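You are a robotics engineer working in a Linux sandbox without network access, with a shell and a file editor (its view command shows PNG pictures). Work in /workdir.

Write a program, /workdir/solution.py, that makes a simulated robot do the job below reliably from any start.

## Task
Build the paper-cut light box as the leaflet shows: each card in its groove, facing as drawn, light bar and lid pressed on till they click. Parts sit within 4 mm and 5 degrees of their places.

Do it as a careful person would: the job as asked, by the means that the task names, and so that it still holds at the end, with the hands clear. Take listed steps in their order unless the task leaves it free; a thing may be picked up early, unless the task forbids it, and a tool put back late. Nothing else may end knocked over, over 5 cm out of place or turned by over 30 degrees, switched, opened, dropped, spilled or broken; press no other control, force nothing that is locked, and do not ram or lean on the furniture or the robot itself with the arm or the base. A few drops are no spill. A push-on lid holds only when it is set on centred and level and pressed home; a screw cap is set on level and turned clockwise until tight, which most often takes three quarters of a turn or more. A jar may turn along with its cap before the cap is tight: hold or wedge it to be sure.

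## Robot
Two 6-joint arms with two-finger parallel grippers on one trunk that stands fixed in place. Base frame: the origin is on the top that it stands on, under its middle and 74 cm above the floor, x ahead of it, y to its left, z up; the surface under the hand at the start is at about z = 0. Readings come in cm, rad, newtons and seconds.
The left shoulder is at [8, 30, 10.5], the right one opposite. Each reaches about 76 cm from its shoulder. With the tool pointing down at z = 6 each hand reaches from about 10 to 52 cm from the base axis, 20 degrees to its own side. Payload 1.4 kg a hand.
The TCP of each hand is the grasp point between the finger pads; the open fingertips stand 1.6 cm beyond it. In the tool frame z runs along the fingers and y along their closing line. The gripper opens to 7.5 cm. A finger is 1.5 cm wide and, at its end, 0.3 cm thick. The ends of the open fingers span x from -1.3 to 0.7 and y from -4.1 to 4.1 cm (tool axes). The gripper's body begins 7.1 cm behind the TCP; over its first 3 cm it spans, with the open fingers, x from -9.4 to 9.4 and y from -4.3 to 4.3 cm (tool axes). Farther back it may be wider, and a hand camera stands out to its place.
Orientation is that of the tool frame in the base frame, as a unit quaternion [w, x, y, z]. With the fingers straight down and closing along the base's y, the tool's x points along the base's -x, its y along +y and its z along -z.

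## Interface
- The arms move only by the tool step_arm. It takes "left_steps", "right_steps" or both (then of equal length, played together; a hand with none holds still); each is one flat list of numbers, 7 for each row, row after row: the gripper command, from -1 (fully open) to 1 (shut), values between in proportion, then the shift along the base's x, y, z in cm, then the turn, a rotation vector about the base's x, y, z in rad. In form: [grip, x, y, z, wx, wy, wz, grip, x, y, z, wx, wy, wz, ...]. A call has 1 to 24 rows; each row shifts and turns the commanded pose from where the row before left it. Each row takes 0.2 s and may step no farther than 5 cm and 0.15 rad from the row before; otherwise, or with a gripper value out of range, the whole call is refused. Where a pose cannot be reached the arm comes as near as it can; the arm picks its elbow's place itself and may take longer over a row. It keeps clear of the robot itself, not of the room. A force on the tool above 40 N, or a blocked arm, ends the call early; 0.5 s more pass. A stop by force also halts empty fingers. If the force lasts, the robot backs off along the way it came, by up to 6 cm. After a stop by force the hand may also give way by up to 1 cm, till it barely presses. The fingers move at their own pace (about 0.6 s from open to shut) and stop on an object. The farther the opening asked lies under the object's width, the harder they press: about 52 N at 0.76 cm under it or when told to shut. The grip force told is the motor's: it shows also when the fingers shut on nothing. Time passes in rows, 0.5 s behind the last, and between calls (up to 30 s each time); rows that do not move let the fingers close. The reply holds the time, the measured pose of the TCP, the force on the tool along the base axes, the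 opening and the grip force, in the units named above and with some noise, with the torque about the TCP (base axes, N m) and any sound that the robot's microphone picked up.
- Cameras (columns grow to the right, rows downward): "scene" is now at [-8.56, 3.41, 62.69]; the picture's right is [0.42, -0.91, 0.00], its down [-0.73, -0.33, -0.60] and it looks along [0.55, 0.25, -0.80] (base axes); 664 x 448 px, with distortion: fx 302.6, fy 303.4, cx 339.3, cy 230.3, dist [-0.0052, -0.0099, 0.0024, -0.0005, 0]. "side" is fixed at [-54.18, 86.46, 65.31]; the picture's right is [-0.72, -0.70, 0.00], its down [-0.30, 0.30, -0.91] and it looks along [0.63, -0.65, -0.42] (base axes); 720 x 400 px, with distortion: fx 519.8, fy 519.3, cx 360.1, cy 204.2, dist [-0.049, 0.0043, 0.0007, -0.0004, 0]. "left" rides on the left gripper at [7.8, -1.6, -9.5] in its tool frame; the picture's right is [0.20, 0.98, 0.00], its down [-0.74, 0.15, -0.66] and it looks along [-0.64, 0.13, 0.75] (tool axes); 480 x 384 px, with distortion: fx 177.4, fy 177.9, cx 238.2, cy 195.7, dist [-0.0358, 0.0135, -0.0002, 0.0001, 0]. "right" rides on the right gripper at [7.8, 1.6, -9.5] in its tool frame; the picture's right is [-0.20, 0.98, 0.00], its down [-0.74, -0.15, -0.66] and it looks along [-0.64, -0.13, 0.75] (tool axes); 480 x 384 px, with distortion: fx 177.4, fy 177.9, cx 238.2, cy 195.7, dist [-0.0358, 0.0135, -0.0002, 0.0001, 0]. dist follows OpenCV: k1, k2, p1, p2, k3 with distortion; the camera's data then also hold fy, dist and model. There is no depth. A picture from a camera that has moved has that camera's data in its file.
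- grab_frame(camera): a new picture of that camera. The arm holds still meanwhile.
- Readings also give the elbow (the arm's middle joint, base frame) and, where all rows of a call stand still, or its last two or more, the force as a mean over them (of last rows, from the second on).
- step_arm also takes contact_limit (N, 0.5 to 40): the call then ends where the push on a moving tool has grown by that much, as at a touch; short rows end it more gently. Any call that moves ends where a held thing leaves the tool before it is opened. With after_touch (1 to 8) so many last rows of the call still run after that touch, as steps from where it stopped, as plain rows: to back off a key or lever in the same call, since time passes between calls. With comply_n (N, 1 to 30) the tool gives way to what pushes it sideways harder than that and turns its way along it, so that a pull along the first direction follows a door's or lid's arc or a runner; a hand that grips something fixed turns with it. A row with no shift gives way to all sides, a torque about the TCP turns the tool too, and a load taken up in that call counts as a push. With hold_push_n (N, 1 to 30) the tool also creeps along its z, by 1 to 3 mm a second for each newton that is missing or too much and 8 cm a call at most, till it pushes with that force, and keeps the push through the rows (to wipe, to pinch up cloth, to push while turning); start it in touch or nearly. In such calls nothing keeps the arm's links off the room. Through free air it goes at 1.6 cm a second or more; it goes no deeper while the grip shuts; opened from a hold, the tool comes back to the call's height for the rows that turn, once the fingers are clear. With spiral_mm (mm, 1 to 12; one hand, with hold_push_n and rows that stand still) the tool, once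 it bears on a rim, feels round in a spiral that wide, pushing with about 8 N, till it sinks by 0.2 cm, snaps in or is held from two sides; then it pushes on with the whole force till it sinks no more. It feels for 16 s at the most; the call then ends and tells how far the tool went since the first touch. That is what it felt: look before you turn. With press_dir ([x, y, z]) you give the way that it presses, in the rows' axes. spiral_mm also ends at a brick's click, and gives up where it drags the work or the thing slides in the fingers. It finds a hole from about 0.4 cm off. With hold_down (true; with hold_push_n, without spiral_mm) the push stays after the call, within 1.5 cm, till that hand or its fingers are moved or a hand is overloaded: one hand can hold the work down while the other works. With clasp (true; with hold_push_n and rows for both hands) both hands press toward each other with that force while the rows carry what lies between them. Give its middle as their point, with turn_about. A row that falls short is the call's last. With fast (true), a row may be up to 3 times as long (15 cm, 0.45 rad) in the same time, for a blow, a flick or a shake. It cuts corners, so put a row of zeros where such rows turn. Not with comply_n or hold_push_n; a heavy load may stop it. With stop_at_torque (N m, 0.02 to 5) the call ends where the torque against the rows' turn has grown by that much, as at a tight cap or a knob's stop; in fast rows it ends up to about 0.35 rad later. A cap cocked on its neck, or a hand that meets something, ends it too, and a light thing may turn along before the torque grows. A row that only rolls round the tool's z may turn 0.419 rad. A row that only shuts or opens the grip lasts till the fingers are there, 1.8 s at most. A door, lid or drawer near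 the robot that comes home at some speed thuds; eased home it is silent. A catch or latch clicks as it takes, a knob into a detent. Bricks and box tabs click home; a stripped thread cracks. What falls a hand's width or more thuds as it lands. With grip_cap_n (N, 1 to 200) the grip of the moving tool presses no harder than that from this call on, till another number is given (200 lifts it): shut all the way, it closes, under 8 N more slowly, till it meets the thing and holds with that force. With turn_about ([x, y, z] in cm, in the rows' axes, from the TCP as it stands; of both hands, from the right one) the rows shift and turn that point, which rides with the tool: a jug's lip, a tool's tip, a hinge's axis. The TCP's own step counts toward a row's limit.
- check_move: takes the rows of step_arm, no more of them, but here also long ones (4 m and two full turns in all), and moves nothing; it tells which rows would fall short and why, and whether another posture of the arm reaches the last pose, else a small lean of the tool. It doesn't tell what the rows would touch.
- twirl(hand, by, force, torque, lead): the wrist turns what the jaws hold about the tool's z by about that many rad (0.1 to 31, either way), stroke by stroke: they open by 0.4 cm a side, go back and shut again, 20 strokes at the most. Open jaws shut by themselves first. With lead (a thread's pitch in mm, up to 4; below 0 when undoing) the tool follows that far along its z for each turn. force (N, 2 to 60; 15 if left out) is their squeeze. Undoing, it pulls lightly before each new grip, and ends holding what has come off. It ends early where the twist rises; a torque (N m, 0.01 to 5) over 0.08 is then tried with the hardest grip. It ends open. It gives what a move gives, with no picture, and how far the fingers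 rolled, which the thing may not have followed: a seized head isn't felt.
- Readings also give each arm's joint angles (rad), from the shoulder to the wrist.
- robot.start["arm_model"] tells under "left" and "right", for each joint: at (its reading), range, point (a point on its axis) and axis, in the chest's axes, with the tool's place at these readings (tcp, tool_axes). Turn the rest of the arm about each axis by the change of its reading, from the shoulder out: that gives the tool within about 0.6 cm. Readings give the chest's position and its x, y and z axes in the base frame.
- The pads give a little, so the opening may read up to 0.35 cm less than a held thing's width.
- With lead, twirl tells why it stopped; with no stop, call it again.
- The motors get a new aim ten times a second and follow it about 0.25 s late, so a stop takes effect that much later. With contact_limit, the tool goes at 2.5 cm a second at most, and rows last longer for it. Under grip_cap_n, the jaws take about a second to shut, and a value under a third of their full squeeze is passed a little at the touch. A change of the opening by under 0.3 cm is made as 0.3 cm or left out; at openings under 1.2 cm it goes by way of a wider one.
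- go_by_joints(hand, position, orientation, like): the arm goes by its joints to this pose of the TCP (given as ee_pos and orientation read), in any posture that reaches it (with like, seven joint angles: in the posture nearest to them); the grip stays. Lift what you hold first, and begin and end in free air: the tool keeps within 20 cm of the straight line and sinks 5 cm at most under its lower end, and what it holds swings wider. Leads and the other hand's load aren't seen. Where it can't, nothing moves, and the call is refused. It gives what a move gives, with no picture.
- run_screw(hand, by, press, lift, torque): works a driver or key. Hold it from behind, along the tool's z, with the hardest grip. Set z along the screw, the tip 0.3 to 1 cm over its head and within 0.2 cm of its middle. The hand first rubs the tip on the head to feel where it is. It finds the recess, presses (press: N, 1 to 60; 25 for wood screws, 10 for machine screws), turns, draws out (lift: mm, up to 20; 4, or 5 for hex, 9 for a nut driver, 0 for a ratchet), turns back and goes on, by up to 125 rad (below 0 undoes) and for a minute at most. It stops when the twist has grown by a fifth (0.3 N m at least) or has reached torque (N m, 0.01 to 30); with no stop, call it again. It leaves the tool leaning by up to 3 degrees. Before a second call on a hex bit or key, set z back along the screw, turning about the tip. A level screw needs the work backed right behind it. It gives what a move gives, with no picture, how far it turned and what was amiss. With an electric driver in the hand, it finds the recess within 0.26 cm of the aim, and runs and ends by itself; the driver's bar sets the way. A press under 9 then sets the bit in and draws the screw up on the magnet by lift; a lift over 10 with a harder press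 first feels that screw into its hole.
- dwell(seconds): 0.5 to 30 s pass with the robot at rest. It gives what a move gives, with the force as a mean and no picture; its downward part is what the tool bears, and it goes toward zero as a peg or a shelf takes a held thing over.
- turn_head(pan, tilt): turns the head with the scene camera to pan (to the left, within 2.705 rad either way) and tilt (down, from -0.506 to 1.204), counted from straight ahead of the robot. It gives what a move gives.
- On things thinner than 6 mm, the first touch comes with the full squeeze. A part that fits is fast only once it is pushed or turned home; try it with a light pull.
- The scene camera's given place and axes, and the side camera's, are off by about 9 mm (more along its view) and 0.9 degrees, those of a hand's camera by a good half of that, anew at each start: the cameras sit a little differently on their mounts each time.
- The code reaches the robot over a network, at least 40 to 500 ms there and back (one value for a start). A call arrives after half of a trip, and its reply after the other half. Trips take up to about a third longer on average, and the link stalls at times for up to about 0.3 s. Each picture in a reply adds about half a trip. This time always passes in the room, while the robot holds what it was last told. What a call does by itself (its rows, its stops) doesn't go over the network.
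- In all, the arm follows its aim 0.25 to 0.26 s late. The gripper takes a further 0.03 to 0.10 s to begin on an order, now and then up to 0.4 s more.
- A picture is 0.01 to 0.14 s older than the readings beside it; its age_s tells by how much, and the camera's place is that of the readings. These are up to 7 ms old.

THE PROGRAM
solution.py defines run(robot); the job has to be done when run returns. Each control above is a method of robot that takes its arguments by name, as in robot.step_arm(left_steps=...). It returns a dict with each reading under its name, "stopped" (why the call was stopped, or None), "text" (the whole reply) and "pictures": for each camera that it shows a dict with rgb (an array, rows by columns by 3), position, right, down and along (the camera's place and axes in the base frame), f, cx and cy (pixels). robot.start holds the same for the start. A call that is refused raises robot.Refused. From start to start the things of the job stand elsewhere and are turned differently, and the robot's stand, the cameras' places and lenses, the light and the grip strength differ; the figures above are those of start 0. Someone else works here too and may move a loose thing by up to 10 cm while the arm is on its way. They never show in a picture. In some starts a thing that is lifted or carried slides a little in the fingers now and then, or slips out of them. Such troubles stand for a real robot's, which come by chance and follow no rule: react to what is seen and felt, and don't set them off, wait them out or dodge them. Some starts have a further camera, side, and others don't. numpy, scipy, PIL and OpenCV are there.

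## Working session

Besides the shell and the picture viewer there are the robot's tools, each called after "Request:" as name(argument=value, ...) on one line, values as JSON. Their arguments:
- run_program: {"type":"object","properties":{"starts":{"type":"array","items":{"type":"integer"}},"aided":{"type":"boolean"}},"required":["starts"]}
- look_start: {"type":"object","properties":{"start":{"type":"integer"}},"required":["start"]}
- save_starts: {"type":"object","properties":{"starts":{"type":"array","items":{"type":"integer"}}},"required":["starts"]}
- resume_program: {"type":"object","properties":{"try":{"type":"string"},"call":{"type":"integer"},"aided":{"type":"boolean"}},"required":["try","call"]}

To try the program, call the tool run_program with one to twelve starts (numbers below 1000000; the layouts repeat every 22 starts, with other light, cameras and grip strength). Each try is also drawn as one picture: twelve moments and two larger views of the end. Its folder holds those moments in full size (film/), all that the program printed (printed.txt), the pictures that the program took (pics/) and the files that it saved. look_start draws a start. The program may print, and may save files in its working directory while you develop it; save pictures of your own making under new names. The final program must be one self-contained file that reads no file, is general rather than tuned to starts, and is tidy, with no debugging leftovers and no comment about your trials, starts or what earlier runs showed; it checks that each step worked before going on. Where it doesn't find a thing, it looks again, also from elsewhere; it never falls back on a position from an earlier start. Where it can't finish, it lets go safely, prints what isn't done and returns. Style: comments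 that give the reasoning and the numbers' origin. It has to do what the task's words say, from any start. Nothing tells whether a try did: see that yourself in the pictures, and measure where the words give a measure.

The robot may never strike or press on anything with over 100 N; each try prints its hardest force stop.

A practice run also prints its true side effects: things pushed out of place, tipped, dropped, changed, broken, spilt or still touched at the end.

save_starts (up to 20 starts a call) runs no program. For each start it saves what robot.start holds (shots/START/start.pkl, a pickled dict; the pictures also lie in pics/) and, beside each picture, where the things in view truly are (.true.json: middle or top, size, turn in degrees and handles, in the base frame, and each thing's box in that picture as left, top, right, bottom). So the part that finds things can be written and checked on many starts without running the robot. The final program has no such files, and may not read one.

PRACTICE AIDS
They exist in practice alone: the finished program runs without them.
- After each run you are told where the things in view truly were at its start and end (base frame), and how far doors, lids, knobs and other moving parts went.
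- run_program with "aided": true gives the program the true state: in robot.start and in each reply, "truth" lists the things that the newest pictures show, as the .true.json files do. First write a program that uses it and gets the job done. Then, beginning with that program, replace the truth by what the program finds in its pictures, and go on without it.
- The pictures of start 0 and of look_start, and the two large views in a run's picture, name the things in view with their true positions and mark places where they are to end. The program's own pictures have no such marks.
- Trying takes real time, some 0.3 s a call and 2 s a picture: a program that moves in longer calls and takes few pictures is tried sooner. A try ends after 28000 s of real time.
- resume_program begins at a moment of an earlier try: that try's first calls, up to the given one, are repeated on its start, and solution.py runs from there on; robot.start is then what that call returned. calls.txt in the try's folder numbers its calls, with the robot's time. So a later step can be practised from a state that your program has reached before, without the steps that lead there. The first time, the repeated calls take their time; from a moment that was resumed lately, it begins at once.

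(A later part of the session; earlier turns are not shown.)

Request:
run_program(starts=[0,1,3,4,6,9,11,12], aided=false)

```text
start 0: the program ran to its end; ended at 557 s after 391 calls; force stops 0; side effects: none; picture: runs/016_start0/film.png
truly, at the start (base frame, cm): scalloped mount middle [27.3, 33.5, 5.9], turned -90.0 degrees; grass layer middle [32.4, 33.5, 5.9], turned -90.0 degrees; owl layer middle [18.3, -7.5, 5.9], turned -90.0 degrees; tree layer middle [22.8, 33.5, 5.9], turned -90.0 degrees; fir layer middle [28.2, -7.5, 5.9], turned -90.0 degrees; hill layer middle [23.4, -7.5, 5.9], turned -90.0 degrees; sky layer middle [37.0, 33.5, 5.9], turned -90.0 degrees; battery light bar middle [17.7, 32.1, 1.7], turned -86.0 degrees; light box lid middle [38.7, -7.4, 2.4], turned -89.0 degrees; washi tape roll middle [42.9, -41.0, 1.7], turned -90.0 degrees; pink page frame middle [27.5, -29.5, 1.9], turned -90.0 degrees; light box case middle [25.0, 13.0, 6.2], turned -90.0 degrees; sequin pot middle [42.9, -49.0, 2.0], turned -90.0 degrees; teal cover front middle [26.9, -46.9, 3.3], turned to 12.0 degrees (shut 90.0, open 0.0); light box leaflet middle [59.5, 14.9, 13.3], turned -90.0 degrees; teal cover spine middle [26.9, -54.8, 1.9], turned to -0.0 degrees (shut 90.0, open 0.0)
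truly, at the end (base frame, cm): scalloped mount middle [19.3, 13.1, 6.3], turned -90.0 degrees; grass layer middle [20.5, 13.0, 6.3], turned -90.0 degrees; owl layer middle [21.8, 13.0, 6.3], turned -90.0 degrees; tree layer middle [23.1, 13.0, 6.3], turned -90.0 degrees; fir layer middle [24.4, 12.9, 6.3], turned -90.0 degrees; hill layer middle [25.7, 12.9, 6.3], turned -90.0 degrees; sky layer middle [27.1, 13.0, 6.3], turned -90.0 degrees; battery light bar middle [28.8, 13.0, 10.4], turned 90.0 degrees; light box lid middle [24.9, 13.0, 12.2], turned -90.0 degrees; pink page frame middle [27.5, -29.5, 1.9], turned -90.0 degrees; washi tape roll middle [42.9, -41.0, 1.7], turned -90.0 degrees; light box case middle [24.9, 13.0, 6.2], turned -90.0 degrees; teal cover front middle [26.9, -46.9, 3.3], turned to 12.0 degrees (shut 90.0, open 0.0); sequin pot middle [42.9, -49.0, 2.0], turned -90.0 degrees; light box leaflet middle [59.5, 14.9, 13.3], turned -90.0 degrees; teal cover spine middle [26.9, -54.8, 1.9], turned to -0.0 degrees (shut 90.0, open 0.0)
truly, parts that move: teal cover front turns from 90 (shut) to 0 (open) degrees: 12 at the start, 12 to 12 on the way, 12 at the end; teal cover spine turns from 90 (shut) to 0 (open) degrees: -0 at the start, -0 to -0 on the way, -0 at the end
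The light box is built.

start 1: the program ran to its end; ended at 702 s after 400 calls; force stops 0; side effects: none; picture: runs/016_start1/film.png
truly, at the start (base frame, cm): scalloped mount middle [27.3, 33.5, 5.9], turned -90.0 degrees; grass layer middle [32.4, 33.5, 5.9], turned -90.0 degrees; owl layer middle [18.3, -7.5, 5.9], turned -90.0 degrees; tree layer middle [22.8, 33.5, 5.9], turned -90.0 degrees; fir layer middle [28.2, -7.5, 5.9], turned -90.0 degrees; hill layer middle [23.4, -7.5, 5.9], turned -90.0 degrees; sky layer middle [37.0, 33.5, 5.9], turned -90.0 degrees; battery light bar middle [19.8, 33.2, 1.7], turned -87.0 degrees; light box lid middle [39.4, -4.7, 2.4], turned -93.0 degrees; washi tape roll middle [42.9, -41.0, 1.7], turned -90.0 degrees; pink page frame middle [27.5, -29.5, 1.9], turned -90.0 degrees; sequin pot middle [42.9, -49.0, 2.0], turned -90.0 degrees; light box case middle [25.0, 13.0, 6.2], turned -90.0 degrees; teal cover front middle [26.9, -46.9, 3.3], turned to 12.0 degrees (shut 90.0, open 0.0); light box leaflet middle [58.6, 13.0, 13.3], turned -90.0 degrees; teal cover spine middle [26.9, -54.8, 1.9], turned to -0.0 degrees (shut 90.0, open 0.0)
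truly, at the end (base frame, cm): scalloped mount middle [19.2, 13.0, 6.3], turned -90.0 degrees; grass layer middle [20.5, 13.1, 6.3], turned -90.0 degrees; owl layer middle [21.8, 13.0, 6.3], turned -90.0 degrees; tree layer middle [23.1, 13.1, 6.3], turned -90.0 degrees; fir layer middle [24.4, 13.1, 6.3], turned -90.0 degrees; hill layer middle [25.8, 13.1, 6.3], turned -90.0 degrees; sky layer middle [27.0, 13.2, 6.3], turned -90.0 degrees; battery light bar middle [28.8, 13.1, 10.4], turned 90.0 degrees; light box lid middle [24.9, 13.1, 12.2], turned -90.0 degrees; pink page frame middle [27.5, -29.5, 1.9], turned -90.0 degrees; washi tape roll middle [42.9, -41.0, 1.7], turned -90.0 degrees; light box case middle [24.9, 13.1, 6.2], turned -90.0 degrees; teal cover front middle [26.9, -46.9, 3.3], turned to 12.0 degrees (shut 90.0, open 0.0); sequin pot middle [42.9, -49.0, 2.0], turned -90.0 degrees; light box leaflet middle [58.6, 13.0, 13.3], turned -90.0 degrees; teal cover spine middle [26.9, -54.8, 1.9], turned to -0.0 degrees (shut 90.0, open 0.0)
truly, parts that move: teal cover front turns from 90 (shut) to 0 (open) degrees: 12 at the start, 12 to 12 on the way, 12 at the end; teal cover spine turns from 90 (shut) to 0 (open) degrees: -0 at the start, -0 to -0 on the way, -0 at the end
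The light box is built.

start 3: the program ran to its end; ended at 731 s after 465 calls; force stops 0; side effects: none; picture: runs/016_start3/film.png
truly, at the start (base frame, cm): scalloped mount middle [27.3, 33.5, 5.9], turned -90.0 degrees; grass layer middle [32.4, 33.5, 5.9], turned -90.0 degrees; owl layer middle [18.3, -7.5, 5.9], turned -90.0 degrees; tree layer middle [22.8, 33.5, 5.9], turned -90.0 degrees; fir layer middle [28.2, -7.5, 5.9], turned -90.0 degrees; hill layer middle [23.4, -7.5, 5.9], turned -90.0 degrees; sky layer middle [37.0, 33.5, 5.9], turned -90.0 degrees; battery light bar middle [17.6, 43.3, 1.7], turned 113.0 degrees; light box lid middle [39.7, -7.0, 2.4], turned -91.0 degrees; washi tape roll middle [42.9, -41.0, 1.7], turned -90.0 degrees; pink page frame middle [27.5, -29.5, 1.9], turned -90.0 degrees; sequin pot middle [42.9, -49.0, 2.0], turned -90.0 degrees; light box case middle [25.0, 13.0, 6.2], turned -90.0 degrees; teal cover front middle [26.9, -46.9, 3.3], turned to 12.0 degrees (shut 90.0, open 0.0); light box leaflet middle [59.5, 11.0, 13.3], turned -89.0 degrees; teal cover spine middle [26.9, -54.8, 1.9], turned to -0.0 degrees (shut 90.0, open 0.0)
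truly, at the end (base frame, cm): scalloped mount middle [19.3, 13.1, 6.3], turned -90.0 degrees; grass layer middle [20.5, 13.1, 6.3], turned -90.0 degrees; owl layer middle [21.9, 13.0, 6.3], turned -90.0 degrees; tree layer middle [23.1, 13.0, 6.3], turned -90.0 degrees; fir layer middle [24.4, 13.1, 6.3], turned -90.0 degrees; hill layer middle [25.7, 12.9, 6.3], turned -90.0 degrees; sky layer middle [27.1, 13.0, 6.3], turned -90.0 degrees; battery light bar middle [28.8, 13.0, 10.4], turned -90.0 degrees; light box lid middle [24.9, 13.0, 12.2], turned -90.0 degrees; pink page frame middle [27.5, -29.5, 1.9], turned -90.0 degrees; washi tape roll middle [42.9, -41.0, 1.7], turned -90.0 degrees; light box case middle [24.9, 13.0, 6.2], turned -90.0 degrees; teal cover front middle [26.9, -46.9, 3.3], turned to 12.0 degrees (shut 90.0, open 0.0); sequin pot middle [42.9, -49.0, 2.0], turned -90.0 degrees; light box leaflet middle [59.5, 11.0, 13.3], turned -89.0 degrees; teal cover spine middle [26.9, -54.8, 1.9], turned to -0.0 degrees (shut 90.0, open 0.0)
truly, parts that move: teal cover front turns from 90 (shut) to 0 (open) degrees: 12 at the start, 12 to 12 on the way, 12 at the end; teal cover spine turns from 90 (shut) to 0 (open) degrees: -0 at the start, -0 to -0 on the way, -0 at the end
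Trying again, as the right arm was stopped: it fell short.
Trying again, as the fir stays 0.6 cm off its way.
The light box is built.

start 4: the program ran to its end; ended at 609 s after 457 calls; force stops 0; side effects: none; picture: runs/016_start4/film.png
truly, at the start (base frame, cm): scalloped mount middle [27.3, 33.5, 5.9], turned -90.0 degrees; grass layer middle [32.4, 33.5, 5.9], turned -90.0 degrees; owl layer middle [18.3, -7.5, 5.9], turned -90.0 degrees; tree layer middle [22.8, 33.5, 5.9], turned -90.0 degrees; fir layer middle [28.2, -7.5, 5.9], turned -90.0 degrees; hill layer middle [23.4, -7.5, 5.9], turned -90.0 degrees; sky layer middle [37.0, 33.5, 5.9], turned -90.0 degrees; battery light bar middle [17.6, 39.1, 1.7], turned 73.0 degrees; light box lid middle [39.0, -6.6, 2.4], turned -85.0 degrees; washi tape roll middle [42.9, -41.0, 1.7], turned -90.0 degrees; pink page frame middle [27.5, -29.5, 1.9], turned -90.0 degrees; sequin pot middle [42.9, -49.0, 2.0], turned -90.0 degrees; light box case middle [25.0, 13.0, 6.2], turned -90.0 degrees; teal cover front middle [26.9, -46.9, 3.3], turned to 12.0 degrees (shut 90.0, open 0.0); light box leaflet middle [58.8, 10.6, 13.3], turned -89.0 degrees; teal cover spine middle [26.9, -54.8, 1.9], turned to -0.0 degrees (shut 90.0, open 0.0)
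truly, at the end (base frame, cm): scalloped mount middle [19.3, 13.0, 6.3], turned -90.0 degrees; grass layer middle [20.5, 12.9, 6.3], turned -90.0 degrees; owl layer middle [21.8, 12.9, 6.3], turned -90.0 degrees; tree layer middle [23.2, 13.1, 6.3], turned -90.0 degrees; fir layer middle [24.4, 12.9, 6.3], turned -90.0 degrees; hill layer middle [25.7, 13.0, 6.3], turned -90.0 degrees; sky layer middle [27.1, 13.1, 6.3], turned -90.0 degrees; battery light bar middle [28.9, 13.0, 10.4], turned -90.0 degrees; light box lid middle [25.0, 13.0, 12.2], turned -90.0 degrees; pink page frame middle [27.5, -29.5, 1.9], turned -90.0 degrees; washi tape roll middle [42.9, -41.0, 1.7], turned -90.0 degrees; light box case middle [25.0, 13.0, 6.2], turned -90.0 degrees; teal cover front middle [26.9, -46.9, 3.3], turned to 12.0 degrees (shut 90.0, open 0.0); sequin pot middle [42.9, -49.0, 2.0], turned -90.0 degrees; light box leaflet middle [58.8, 10.6, 13.3], turned -89.0 degrees; teal cover spine middle [26.9, -54.8, 1.9], turned to -0.0 degrees (shut 90.0, open 0.0)
truly, parts that move: teal cover front turns from 90 (shut) to 0 (open) degrees: 12 at the start, 12 to 12 on the way, 12 at the end; teal cover spine turns from 90 (shut) to 0 (open) degrees: -0 at the start, -0 to -0 on the way, -0 at the end
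Trying again, as the hill stays 0.5 cm off its way.
Trying again, as the hill stays 0.8 cm off its way.
Trying again, as the tree stays 0.6 cm off its way.
The light box is built.

start 6: the program ran to its end; ended at 537 s after 394 calls; force stops 0; side effects: none; picture: runs/016_start6/film.png
truly, at the start (base frame, cm): scalloped mount middle [27.3, 33.5, 5.9], turned -90.0 degrees; grass layer middle [32.4, 33.5, 5.9], turned -90.0 degrees; owl layer middle [18.3, -7.5, 5.9], turned -90.0 degrees; tree layer middle [22.8, 33.5, 5.9], turned -90.0 degrees; fir layer middle [28.2, -7.5, 5.9], turned -90.0 degrees; hill layer middle [23.4, -7.5, 5.9], turned -90.0 degrees; sky layer middle [37.0, 33.5, 5.9], turned -90.0 degrees; battery light bar middle [40.8, 40.9, 1.7], turned 80.0 degrees; light box lid middle [39.0, -5.8, 2.4], turned -94.0 degrees; washi tape roll middle [42.9, -41.0, 1.7], turned -90.0 degrees; pink page frame middle [27.5, -29.5, 1.9], turned -90.0 degrees; sequin pot middle [42.9, -49.0, 2.0], turned -90.0 degrees; light box case middle [25.0, 13.0, 6.2], turned -90.0 degrees; teal cover front middle [26.9, -46.9, 3.3], turned to 12.0 degrees (shut 90.0, open 0.0); light box leaflet middle [59.7, 12.9, 13.3], turned -90.0 degrees; teal cover spine middle [26.9, -54.8, 1.9], turned to -0.0 degrees (shut 90.0, open 0.0)
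truly, at the end (base frame, cm): scalloped mount middle [19.3, 13.2, 6.3], turned -90.0 degrees; grass layer middle [20.5, 13.1, 6.3], turned -90.0 degrees; owl layer middle [21.8, 13.0, 6.3], turned -90.0 degrees; tree layer middle [23.1, 13.2, 6.3], turned -90.0 degrees; fir layer middle [24.4, 13.0, 6.3], turned -90.0 degrees; hill layer middle [25.7, 13.0, 6.3], turned -90.0 degrees; sky layer middle [27.0, 13.1, 6.3], turned -90.0 degrees; battery light bar middle [28.8, 13.1, 10.4], turned -90.0 degrees; light box lid middle [24.9, 13.1, 12.2], turned -90.0 degrees; pink page frame middle [27.5, -29.5, 1.9], turned -90.0 degrees; washi tape roll middle [42.9, -41.0, 1.7], turned -90.0 degrees; light box case middle [24.9, 13.1, 6.2], turned -90.0 degrees; teal cover front middle [26.9, -46.9, 3.3], turned to 12.0 degrees (shut 90.0, open 0.0); sequin pot middle [42.9, -49.0, 2.0], turned -90.0 degrees; light box leaflet middle [59.7, 12.9, 13.3], turned -90.0 degrees; teal cover spine middle [26.9, -54.8, 1.9], turned to -0.0 degrees (shut 90.0, open 0.0)
truly, parts that move: teal cover front turns from 90 (shut) to 0 (open) degrees: 12 at the start, 12 to 12 on the way, 12 at the end; teal cover spine turns from 90 (shut) to 0 (open) degrees: -0 at the start, -0 to -0 on the way, -0 at the end
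The light box is built.

start 9: the program ran to its end; ended at 734 s after 423 calls; force stops 0; side effects: none; picture: runs/016_start9/film.png
truly, at the start (base frame, cm): scalloped mount middle [27.3, 33.5, 5.9], turned -90.0 degrees; grass layer middle [32.4, 33.5, 5.9], turned -90.0 degrees; owl layer middle [18.3, -7.5, 5.9], turned -90.0 degrees; tree layer middle [22.8, 33.5, 5.9], turned -90.0 degrees; fir layer middle [28.2, -7.5, 5.9], turned -90.0 degrees; hill layer middle [23.4, -7.5, 5.9], turned -90.0 degrees; sky layer middle [37.0, 33.5, 5.9], turned -90.0 degrees; battery light bar middle [19.3, 40.6, 1.7], turned -89.0 degrees; light box lid middle [39.1, -7.5, 2.4], turned -90.0 degrees; pink page frame middle [27.5, -29.5, 1.9], turned -90.0 degrees; washi tape roll middle [42.9, -41.0, 1.7], turned -90.0 degrees; sequin pot middle [42.9, -49.0, 2.0], turned -90.0 degrees; light box case middle [25.0, 13.0, 6.2], turned -90.0 degrees; teal cover front middle [26.9, -46.9, 3.3], turned to 12.0 degrees (shut 90.0, open 0.0); light box leaflet middle [58.6, 13.0, 13.3], turned -90.0 degrees; teal cover spine middle [26.9, -54.8, 1.9], turned to -0.0 degrees (shut 90.0, open 0.0)
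truly, at the end (base frame, cm): scalloped mount middle [19.3, 13.1, 6.3], turned -90.0 degrees; grass layer middle [20.5, 13.2, 6.3], turned -90.0 degrees; owl layer middle [21.8, 13.1, 6.3], turned -90.0 degrees; tree layer middle [23.1, 13.1, 6.3], turned -90.0 degrees; fir layer middle [24.4, 13.1, 6.3], turned -90.0 degrees; hill layer middle [25.7, 13.2, 6.3], turned -90.0 degrees; sky layer middle [27.0, 13.1, 6.3], turned -90.0 degrees; battery light bar middle [28.8, 13.1, 10.4], turned 90.0 degrees; light box lid middle [24.9, 13.1, 12.2], turned -90.0 degrees; pink page frame middle [27.5, -29.5, 1.9], turned -90.0 degrees; washi tape roll middle [42.9, -41.0, 1.7], turned -90.0 degrees; light box case middle [24.9, 13.1, 6.2], turned -90.0 degrees; teal cover front middle [26.9, -46.9, 3.3], turned to 12.0 degrees (shut 90.0, open 0.0); sequin pot middle [42.9, -49.0, 2.0], turned -90.0 degrees; light box leaflet middle [58.6, 13.0, 13.3], turned -90.0 degrees; teal cover spine middle [26.9, -54.8, 1.9], turned to -0.0 degrees (shut 90.0, open 0.0)
truly, parts that move: teal cover front turns from 90 (shut) to 0 (open) degrees: 12 at the start, 12 to 12 on the way, 12 at the end; teal cover spine turns from 90 (shut) to 0 (open) degrees: -0 at the start, -0 to -0 on the way, -0 at the end
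Trying again, as the left arm was stopped: stopped in row 8 (left hand): the held thing left the tool; the commanded pose is now the measured one.
The light box is built.

start 11: the program ran to its end; ended at 673 s after 421 calls; force stops 0; side effects: none; picture: runs/016_start11/film.png
truly, at the start (base frame, cm): scalloped mount middle [27.3, 33.5, 5.9], turned -90.0 degrees; grass layer middle [32.4, 33.5, 5.9], turned -90.0 degrees; owl layer middle [18.3, -7.5, 5.9], turned -90.0 degrees; tree layer middle [22.8, 33.5, 5.9], turned -90.0 degrees; fir layer middle [28.2, -7.5, 5.9], turned -90.0 degrees; hill layer middle [23.4, -7.5, 5.9], turned -90.0 degrees; sky layer middle [37.0, 33.5, 5.9], turned -90.0 degrees; battery light bar middle [26.0, 23.7, 1.7], turned 4.0 degrees; light box lid middle [38.4, -6.2, 2.4], turned -89.0 degrees; washi tape roll middle [42.9, -41.0, 1.7], turned -90.0 degrees; pink page frame middle [27.5, -29.5, 1.9], turned -90.0 degrees; sequin pot middle [42.9, -49.0, 2.0], turned -90.0 degrees; light box case middle [25.0, 13.0, 6.2], turned -90.0 degrees; light box leaflet middle [59.5, 15.1, 13.3], turned -90.0 degrees; teal cover front middle [26.9, -46.9, 3.3], turned to 12.0 degrees (shut 90.0, open 0.0); teal cover spine middle [26.9, -54.8, 1.9], turned to -0.0 degrees (shut 90.0, open 0.0)
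truly, at the end (base frame, cm): scalloped mount middle [19.3, 13.1, 6.3], turned -90.0 degrees; grass layer middle [20.6, 13.1, 6.3], turned -90.0 degrees; owl layer middle [21.9, 13.2, 6.3], turned -90.0 degrees; tree layer middle [23.2, 13.2, 6.3], turned -90.0 degrees; fir layer middle [24.5, 13.1, 6.3], turned -90.0 degrees; hill layer middle [25.8, 13.1, 6.3], turned -90.0 degrees; sky layer middle [27.1, 13.1, 6.3], turned -90.0 degrees; battery light bar middle [28.9, 13.1, 10.4], turned -90.0 degrees; light box lid middle [25.0, 13.1, 12.2], turned -90.0 degrees; pink page frame middle [27.5, -29.5, 1.9], turned -90.0 degrees; washi tape roll middle [42.9, -41.0, 1.7], turned -90.0 degrees; light box case middle [25.0, 13.1, 6.2], turned -90.0 degrees; teal cover front middle [26.9, -46.9, 3.3], turned to 12.0 degrees (shut 90.0, open 0.0); sequin pot middle [42.9, -49.0, 2.0], turned -90.0 degrees; light box leaflet middle [59.5, 15.1, 13.3], turned -90.0 degrees; teal cover spine middle [26.9, -54.8, 1.9], turned to -0.0 degrees (shut 90.0, open 0.0)
truly, parts that move: teal cover front turns from 90 (shut) to 0 (open) degrees: 12 at the start, 12 to 12 on the way, 12 at the end; teal cover spine turns from 90 (shut) to 0 (open) degrees: -0 at the start, -0 to -0 on the way, -0 at the end
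Trying again, as the owl stays 1.0 cm off its way.
The light box is built.

start 12: the program ran to its end; ended at 625 s after 437 calls; force stops 0; side effects: none; picture: runs/016_start12/film.png
truly, at the start (base frame, cm): scalloped mount middle [27.3, 33.5, 5.9], turned -90.0 degrees; grass layer middle [32.4, 33.5, 5.9], turned -90.0 degrees; owl layer middle [18.3, -7.5, 5.9], turned -90.0 degrees; tree layer middle [22.8, 33.5, 5.9], turned -90.0 degrees; fir layer middle [28.2, -7.5, 5.9], turned -90.0 degrees; hill layer middle [23.4, -7.5, 5.9], turned -90.0 degrees; sky layer middle [37.0, 33.5, 5.9], turned -90.0 degrees; battery light bar middle [17.5, 29.7, 1.7], turned -96.0 degrees; light box lid middle [38.9, -6.2, 2.4], turned -94.0 degrees; washi tape roll middle [42.9, -41.0, 1.7], turned -90.0 degrees; pink page frame middle [27.5, -29.5, 1.9], turned -90.0 degrees; sequin pot middle [42.9, -49.0, 2.0], turned -90.0 degrees; light box case middle [25.0, 13.0, 6.2], turned -90.0 degrees; teal cover front middle [26.9, -46.9, 3.3], turned to 12.0 degrees (shut 90.0, open 0.0); light box leaflet middle [58.6, 13.0, 13.3], turned -90.0 degrees; teal cover spine middle [26.9, -54.8, 1.9], turned to -0.0 degrees (shut 90.0, open 0.0)
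truly, at the end (base frame, cm): scalloped mount middle [19.3, 13.1, 6.3], turned -90.0 degrees; grass layer middle [20.6, 13.0, 6.3], turned -90.0 degrees; owl layer middle [21.8, 12.9, 6.3], turned -90.0 degrees; tree layer middle [23.1, 13.1, 6.3], turned -90.0 degrees; fir layer middle [24.4, 13.1, 6.3], turned -90.0 degrees; hill layer middle [25.7, 13.1, 6.3], turned -90.0 degrees; sky layer middle [27.1, 13.1, 6.3], turned -90.0 degrees; battery light bar middle [28.8, 13.0, 10.4], turned -90.0 degrees; light box lid middle [24.9, 13.0, 12.2], turned -90.0 degrees; pink page frame middle [27.5, -29.5, 1.9], turned -90.0 degrees; washi tape roll middle [42.9, -41.0, 1.7], turned -90.0 degrees; light box case middle [24.9, 13.0, 6.2], turned -90.0 degrees; teal cover front middle [26.9, -46.9, 3.3], turned to 12.0 degrees (shut 90.0, open 0.0); sequin pot middle [42.9, -49.0, 2.0], turned -90.0 degrees; light box leaflet middle [58.6, 13.0, 13.3], turned -90.0 degrees; teal cover spine middle [26.9, -54.8, 1.9], turned to -0.0 degrees (shut 90.0, open 0.0)
truly, parts that move: teal cover front turns from 90 (shut) to 0 (open) degrees: 12 at the start, 12 to 12 on the way, 12 at the end; teal cover spine turns from 90 (shut) to 0 (open) degrees: -0 at the start, -0 to -0 on the way, -0 at the end
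Trying again, as the sky stays 0.9 cm off its way.
Trying again, as the grass stays 0.8 cm off its way.
The light box is built.
```

```bash
cd /workdir && ls && cp -r src src_v2 && wc -l src/* && ls runs | tail -30
```

```text
cal.pkl
calls015.pkl
cams005.pkl
cand.pkl
dev.py
dev0.py
ed.py
fit0.py
lag015.pkl
mk.sh
mont.py
pics
runs
shots
show.py
solution.py
src
src_v1
start0
t1.py
t10.py
t11.py
t12.py
t13.py
t14.py
t15.py
t16.py
t17.py
t18.py
t19.py
t2.py
t20.py
t21.py
t22.py
t23.py
t24.py
t25.py
t26.py
t27.py
t28.py
t29.py
t3.py
t30.py
t31.py
t32.py
t4.py
t5.py
t6.py
t7.py
t8.py
t9.py
tr.py
tt.sh
v
x0.py
x1.py
x2.py
x3.py
  126 src/a_geom.py
  164 src/b_shapes.py
  264 src/c_vision.py
  170 src/d_arm.py
   22 src/e1.py
   35 src/e2.py
   42 src/e3.py
  159 src/e_scene.py
   26 src/exp.py
  170 src/f_plan.py
  330 src/g_job.py
   49 src/kin.py
   23 src/vis0.py
 1580 total
010_start10
011_start0
011_start11
011_start2
011_start5
012_start11
013_start11
014_start0
014_start1
014_start14
015_start0
015_start1
015_start11
015_start12
015_start13
015_start14
015_start3
015_start4
015_start6
015_start7
015_start8
015_start9
016_start0
016_start1
016_start11
016_start12
016_start3
016_start4
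016_start6
016_start9
```

```bash
cd /workdir && cat src/a_geom.py src/b_shapes.py
```

```text
"""Build the paper-cut light box: light bar, seven cards from back to front, lid.

The arms are read several degrees and millimetres off, while a card has about
1 mm of play in the case. So nothing is placed by the readings alone. Models of
the kit's parts are fitted to the edges in the pictures, and one Kalman filter
keeps the parts' places together with the errors of the arms and cameras. Each
part is lined up over its seat by these fits, lowered, and looked at again.

Units are cm, rad and N, unless degrees are named. A pose is a 4 x 4 matrix.
"""
import itertools
from collections import namedtuple

import cv2
import numpy as np
from scipy.spatial import ConvexHull
from scipy.spatial.transform import Rotation

X, Y, Z = np.eye(3)


class Trouble(Exception):
    """A step did not work; the text says what was seen."""


# ------------------------------------------------------------------ geometry

def rot(vector):
    return cv2.Rodrigues(np.asarray(vector, float))[0]


def rotvec(R):
    return Rotation.from_matrix(R).as_rotvec()


def pose(position=(0, 0, 0), R=np.eye(3)):
    T = np.eye(4)
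    T[:3, :3], T[:3, 3] = R, position
    return T


def turn(axis, degrees):
    return pose(R=rot(axis * np.radians(degrees)))


def inv(T):
    return pose(-T[:3, :3].T @ T[:3, 3], T[:3, :3].T)


def xf(T, points):
    return np.asarray(points, float) @ T[:3, :3].T + T[:3, 3]


def nudge(twist):
    """The pose for a shift (first three numbers) and a rotation vector."""
    return pose(twist[:3], rot(twist[3:]))


def gap(A, B):
    """The twist, in A's axes, that leads from pose A to pose B."""
    D = inv(A) @ B
    return np.concatenate([D[:3, 3], rotvec(D[:3, :3])])


def between(A, B, share):
    return A @ nudge(gap(A, B) * share)


def norm(v):
    return np.linalg.norm(v, axis=-1)


def unit(v):
    return v / (norm(v)[..., None] + 1e-12)


def squared_up(axes):
    """The rotation whose columns are these slightly rounded axes."""
    return Rotation.from_matrix(np.array(axes, float).T).as_matrix()


def spread(cm, degrees):
    """Standard deviations of a twist; each argument is one number or three."""
    return np.concatenate([np.ones(3) * cm, np.ones(3) * np.radians(degrees)])


def corners(low, high):
    return np.array(list(itertools.product(*zip(low, high))), float)


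def boxes(*spans):
    """Boxes given by opposite corners, as matrices that stretch and shift a cube of side 2."""
    return np.array([pose(np.add(a, b) / 2, np.diag(np.abs(np.subtract(b, a)) / 2)) for a, b in spans])


def box_distance(A, B):
    """How far boxes are apart at least, by the best of their 15 separating axes."""
    A, B = np.broadcast_arrays(A, B)
    a, b = A[..., :3, :3].swapaxes(-1, -2), B[..., :3, :3].swapaxes(-1, -2)
    crossed = np.cross(a[..., :, None, :], b[..., None, :, :]).reshape(a.shape[:-2] + (9, 3))
    axes = unit(np.concatenate([a, b, crossed + 1e-7], -2))
    reach = np.abs(axes @ np.concatenate([A[..., :3, :3], B[..., :3, :3]], -1)).sum(-1)
    return (np.abs(axes @ (A - B)[..., :3, 3:])[..., 0] - reach).max(-1)


def box_corners(stack):
    return [xf(box, corners((-1, -1, -1), (1, 1, 1))) for box in stack]


def hull_planes(solids):
    """The face planes of convex solids, padded to one array."""
    faces = [np.unique(ConvexHull(s).equations.round(5), axis=0) for s in solids]
    most = max(map(len, faces))
    return np.array([f[np.arange(most) % len(f)] for f in faces])


def hidden(points, eye, planes, grown):
    """Which points lie behind one of the solids, each grown by so many cm."""
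    start = np.einsum('skc,nc->nsk', planes[..., :3], points) + planes[..., 3] - grown
    rise = planes[..., :3] @ eye + planes[..., 3] - grown - start
    cut = -start / np.where(np.abs(rise) < 1e-9, 1e-9, rise)
    enter = np.where(rise <= -1e-9, cut, 0).max(-1)
    leave = np.where(rise > -1e-9, cut, 1).min(-1)
    return (np.maximum(enter, 0) < np.minimum(leave, 1)).any(-1)


# ------------------------------------------------------------ shapes of the kit
# All measures and colours are the kit's own, taken from rectified close-ups.

# An edge lies between two faces, given by their normals. It counts only on the
# outline, unless it is a crease, which shows between its own faces too. Shade
# is +1 where the first face is the brighter side and -1 where the thing is
# darker than its background; tint is the colour on the thing's side.
Edge = namedtuple('Edge', 'start end first second shade crease tint radius', defaults=(0, False, (np.nan,) * 3, 0.0))


class Shape:
    """A rigid thing: convex solids, edges to fit, and pairs of points (one on it,
    one just off it) by which to search for its colour. The edges of its mark
    have to be seen before a search believes in it."""

    def __init__(self, solids, edges, colour=None, probes=None, mark=(), step=0.3):
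        self.planes, self.colour, self.probes = hull_planes(solids), colour, probes
        self.boxes = boxes(*[(solid.min(0), solid.max(0)) for solid in solids])
        self.low, self.high = np.vstack(solids).min(0), np.vstack(solids).max(0)
        rows = []
        for number, edge in enumerate([*edges, *mark]):
            a, b = np.array(edge.start, float), np.array(edge.end, float)
            count = max(1, round(norm(b - a) / step))
            rows += [(a + (b - a) * (i + 0.5) / count, unit(b - a), number, *edge[2:]) for i in range(count)]
        (self.point, self.along, self.edge, self.first, self.second,
         self.shade, self.crease, self.tint, self.radius) = map(np.array, zip(*rows))
        self.marked = self.edge >= len(edges)


def chroma(rgb):
    """Colour without brightness; the offset calms the grain of dark pixels."""
    log = np.log(np.add(rgb, 20.0))
    return log - log.mean(-1, keepdims=True)


def box_edges(low, high):
    """The top, upright and foot edges of a box."""
    top, upright, foot = [], [], []
    for first, second in ((2, 0), (2, 1), (0, 1)):
        for i, j in itertools.product((0, 1), repeat=2):
            a, b = np.array(low, float), np.array(high, float)
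            a[first] = b[first] = (low, high)[i][first]
            a[second] = b[second] = (low, high)[j][second]
            group = upright if first == 0 else top if i else foot
            group.append(Edge(a, b, np.eye(3)[first] * (2 * i - 1), np.eye(3)[second] * (2 * j - 1)))
    return top, upright, foot


def styled(edges, **style):
    return [edge._replace(**style) for edge in edges]


def astride(edges, inward, outward):
    """Eight probes along each edge, so far in from and out beyond their second face."""
    return np.array([(point - inward * edge.second, point + outward * edge.second) for edge in edges
                     for point in np.linspace(edge.start, edge.end, 17)[1::2]])


# The case's axes: origin in the middle of its foot, x from the window to the
# back wall, z up. The other parts' axes are parallel to these once in place.
MAT = 0.9                                          # height of the cutting mat
CASE_X, CASE_Y, RIM, WALL = 6.7, 7.5, 10.6, 0.4
INNER_X, INNER_Y, RIB_Y = CASE_X - WALL, CASE_Y - WALL, 6.6
GROOVES = [2.1 - 1.3 * i for i in range(7)]        # x, from back to front
GROOVE_HALF = 0.14
WINDOW_Y, WINDOW_LOW, WINDOW_HIGH = 6.25, 1.2, 9.2
CARD_X, CARD_Y, CARD_Z = 0.1, 7.0, 10.0
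BAR_X, BAR_Y, BAR_Z = 0.8, 6.95, 1.6
LID_X, LID_Y, LID_Z, KNOB_RADIUS, KNOB_TOP = 7.1, 7.9, 1.1, 0.9, 3.0
FINGERTIP = 1.65                                   # along the tool's z


def case_shape():
    """Light comes from above, so rim and ribs are brighter than what is beside them."""
    top, upright, foot = box_edges((-CASE_X, -CASE_Y, 0.8), (CASE_X, CASE_Y, RIM))
    edges = styled(top, shade=1, crease=True) + upright
    walls = [((INNER_X, -CASE_Y, 0), (CASE_X, CASE_Y, RIM)),
             ((-CASE_X, -CASE_Y, WINDOW_HIGH), (-INNER_X, CASE_Y, RIM)),
             ((-CASE_X, -CASE_Y, 0), (-INNER_X, CASE_Y, WINDOW_LOW))]
    for s in (-1, 1):
        walls += [((-CASE_X, s * INNER_Y, 0), (CASE_X, s * CASE_Y, RIM)),
                  ((-CASE_X, s * WINDOW_Y, 0), (-INNER_X, s * CASE_Y, RIM)),
                  ((-CASE_X, s * RIB_Y, 0), (2.6, s * CASE_Y, RIM))]
        edges.append(Edge((s * INNER_X, -RIB_Y, RIM), (s * INNER_X, RIB_Y, RIM), Z, -s * X, 1, True))
        edges.append(Edge((2.7, s * INNER_Y, RIM), (INNER_X, s * INNER_Y, RIM), Z, -s * Y, 1, True))
        for x in GROOVES:
            for side in (-1, 1) if x > GROOVES[-1] else (1,):
                lip = x + side * GROOVE_HALF
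                edges.append(Edge((lip, s * RIB_Y, 3), (lip, s * RIB_Y, RIM - 1), -s * Y, -side * X, 1, True))
    for x, face in ((-CASE_X, -X), (-INNER_X, X)):
        edges.append(Edge((x, -WINDOW_Y, WINDOW_HIGH), (x, WINDOW_Y, WINDOW_HIGH), face, -Z))
        edges += [Edge((x, s * WINDOW_Y, WINDOW_LOW), (x, s * WINDOW_Y, WINDOW_HIGH), face, -s * Y) for s in (-1, 1)]
    return Shape([corners(*wall) for wall in walls], edges, (150, 144, 128), astride(top + foot, 0.5, 0.9))


def card_shape(colour, sill=None, reach=6.0):
    """A card. Most are frames, open above their picture's sill from the left bar to y = -reach."""
    low, high, inner, lintel = (-CARD_X, -CARD_Y, 0), (CARD_X, CARD_Y, CARD_Z), CARD_Y - 1.0, CARD_Z - 1.4
    top, upright, foot = box_edges(low, high)
    edges, solids = top + upright + foot, [(low, high)]
    if sill is not None:
        solids = [(low, (CARD_X, CARD_Y, sill)), (low, (CARD_X, -reach, CARD_Z)),
                  ((-CARD_X, inner, 0), high), ((-CARD_X, -CARD_Y, lintel), high)]
        for s in (-1, 1):
            edges.append(Edge((s * CARD_X, -reach, lintel), (s * CARD_X, inner, lintel), s * X, -Z))
            edges += [Edge((s * CARD_X, end * inner, sill), (s * CARD_X, end * inner, lintel), s * X, -end * Y)
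                      for end in ((-1, 1) if reach == inner else (1,))]
    probes = astride([top[0]._replace(second=Z)] + upright[:2], 0.55, 0.7)
    shape = Shape([corners(*solid) for solid in solids], styled(edges, tint=colour), colour, probes)
    shape.boxes = boxes((low, high))
    return shape


def bar_shape():
    """Its long edges are too round to show as creases; the black button in its middle shows well."""
    low, high, grey = (-BAR_X, -BAR_Y, 0), (BAR_X, BAR_Y, BAR_Z), (161, 161, 163)
    top, upright, foot = box_edges(low, high)
    edges = styled(top[:2] + styled(top[2:], crease=True) + upright + foot, radius=0.18)
    ring = [rot(angle * Z) @ (0.4, 0, BAR_Z + 0.04) for angle in np.linspace(0, 2 * np.pi, 21)]
    button = [Edge(a, b, Z, unit(np.cross(Z, b - a)), 1, True) for a, b in zip(ring, ring[1:])]
    dot = [((0, y, BAR_Z), (0, 0, BAR_Z)) for y in (-4, -3, -2, -1.2, 1.2, 2, 3, 4)]
    probes = np.vstack([astride(top[:2], 0.6, 1.2), astride(top[2:], 0.6, 1.0)[1::2], dot])
    return Shape([corners(low, high)], edges, grey, probes, button)


def lid_shape():
    low, high, pink, red = (-LID_X, -LID_Y, 0), (LID_X, LID_Y, LID_Z), (218, 148, 148), (85, 5, 25)
    top, upright, foot = box_edges(low, high)
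    knob = corners((-KNOB_RADIUS, -KNOB_RADIUS, LID_Z), (KNOB_RADIUS, KNOB_RADIUS, KNOB_TOP))
    edges = styled(top, crease=True, tint=pink) + styled(upright + foot, tint=red)
    return Shape([corners(low, high), knob], edges, pink, astride(top, 0.6, 0.6))


def finger_shape(side):
    """A finger in the tool's axes with the jaws shut: a plate that thickens from
    its tip, straight on the camera's side and slanted on the other."""
    levels = ((FINGERTIP, 0.23, -0.69), (0.4, 0.45, -1.6), (-0.9, 0.67, -2.54),      # z, thickness, slanted side's x
              (-2.3, 1.22, -3.55), (-5, 2.29, -6), (-6.5, 2.4, -6))
    straight = [(0.635, side * thickness, z) for z, thickness, _ in levels]
    slanted = [(x, 0, z) for z, _, x in levels]
    edges = [Edge(straight[0], straight[2], X, side * Y), Edge(straight[2], straight[4], X, side * Y),
             Edge(slanted[0], slanted[3], -side * Y, -X)]
    cuts = [corners(a, b) for a, b in zip(slanted, straight)]
    solids = [np.vstack(pair) for pair in zip(cuts, cuts[1:])] + [corners((-9.4, 0, -6.5), (-6, side * 1.9, -4.9))]
    return Shape(solids, styled(edges, shade=-1, crease=True), step=0.15)


# The cards in the leaflet's order, from the back groove to the front one.
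CARDS = {'sky': card_shape((5, 36, 80)),
         'hill': card_shape((72, 44, 96), sill=6),
         'fir': card_shape((18, 78, 74), sill=6),
         'tree': card_shape((130, 73, 6), sill=1, reach=1.5),
         'owl': card_shape((148, 88, 97), sill=1),
         'grass': card_shape((50, 92, 24), sill=2),
         'mount': card_shape((115, 111, 99))}
SHAPES = {'case': case_shape(), 'bar': bar_shape(), **CARDS, 'lid': lid_shape()}
SEATS = {'bar': pose((3.9, 0, 8.7)), **{name: pose((x, 0, WALL)) for name, x in zip(CARDS, GROOVES)},
         'lid': pose((0, 0, RIM - 0.8))}
# The leaflets lean back at 36 degrees from just behind the mat, which ends 24 cm behind the case's middle.
LEAFLETS = pose((24, 0, -MAT)) @ turn(Y, 36) @ boxes(((0, -100, 0), (2, 30, 33)))
NEXT_MAT = -34                                     # y from the case, where another kit begins
FINGERS = {side: finger_shape(side) for side in (-1, 1)}
```

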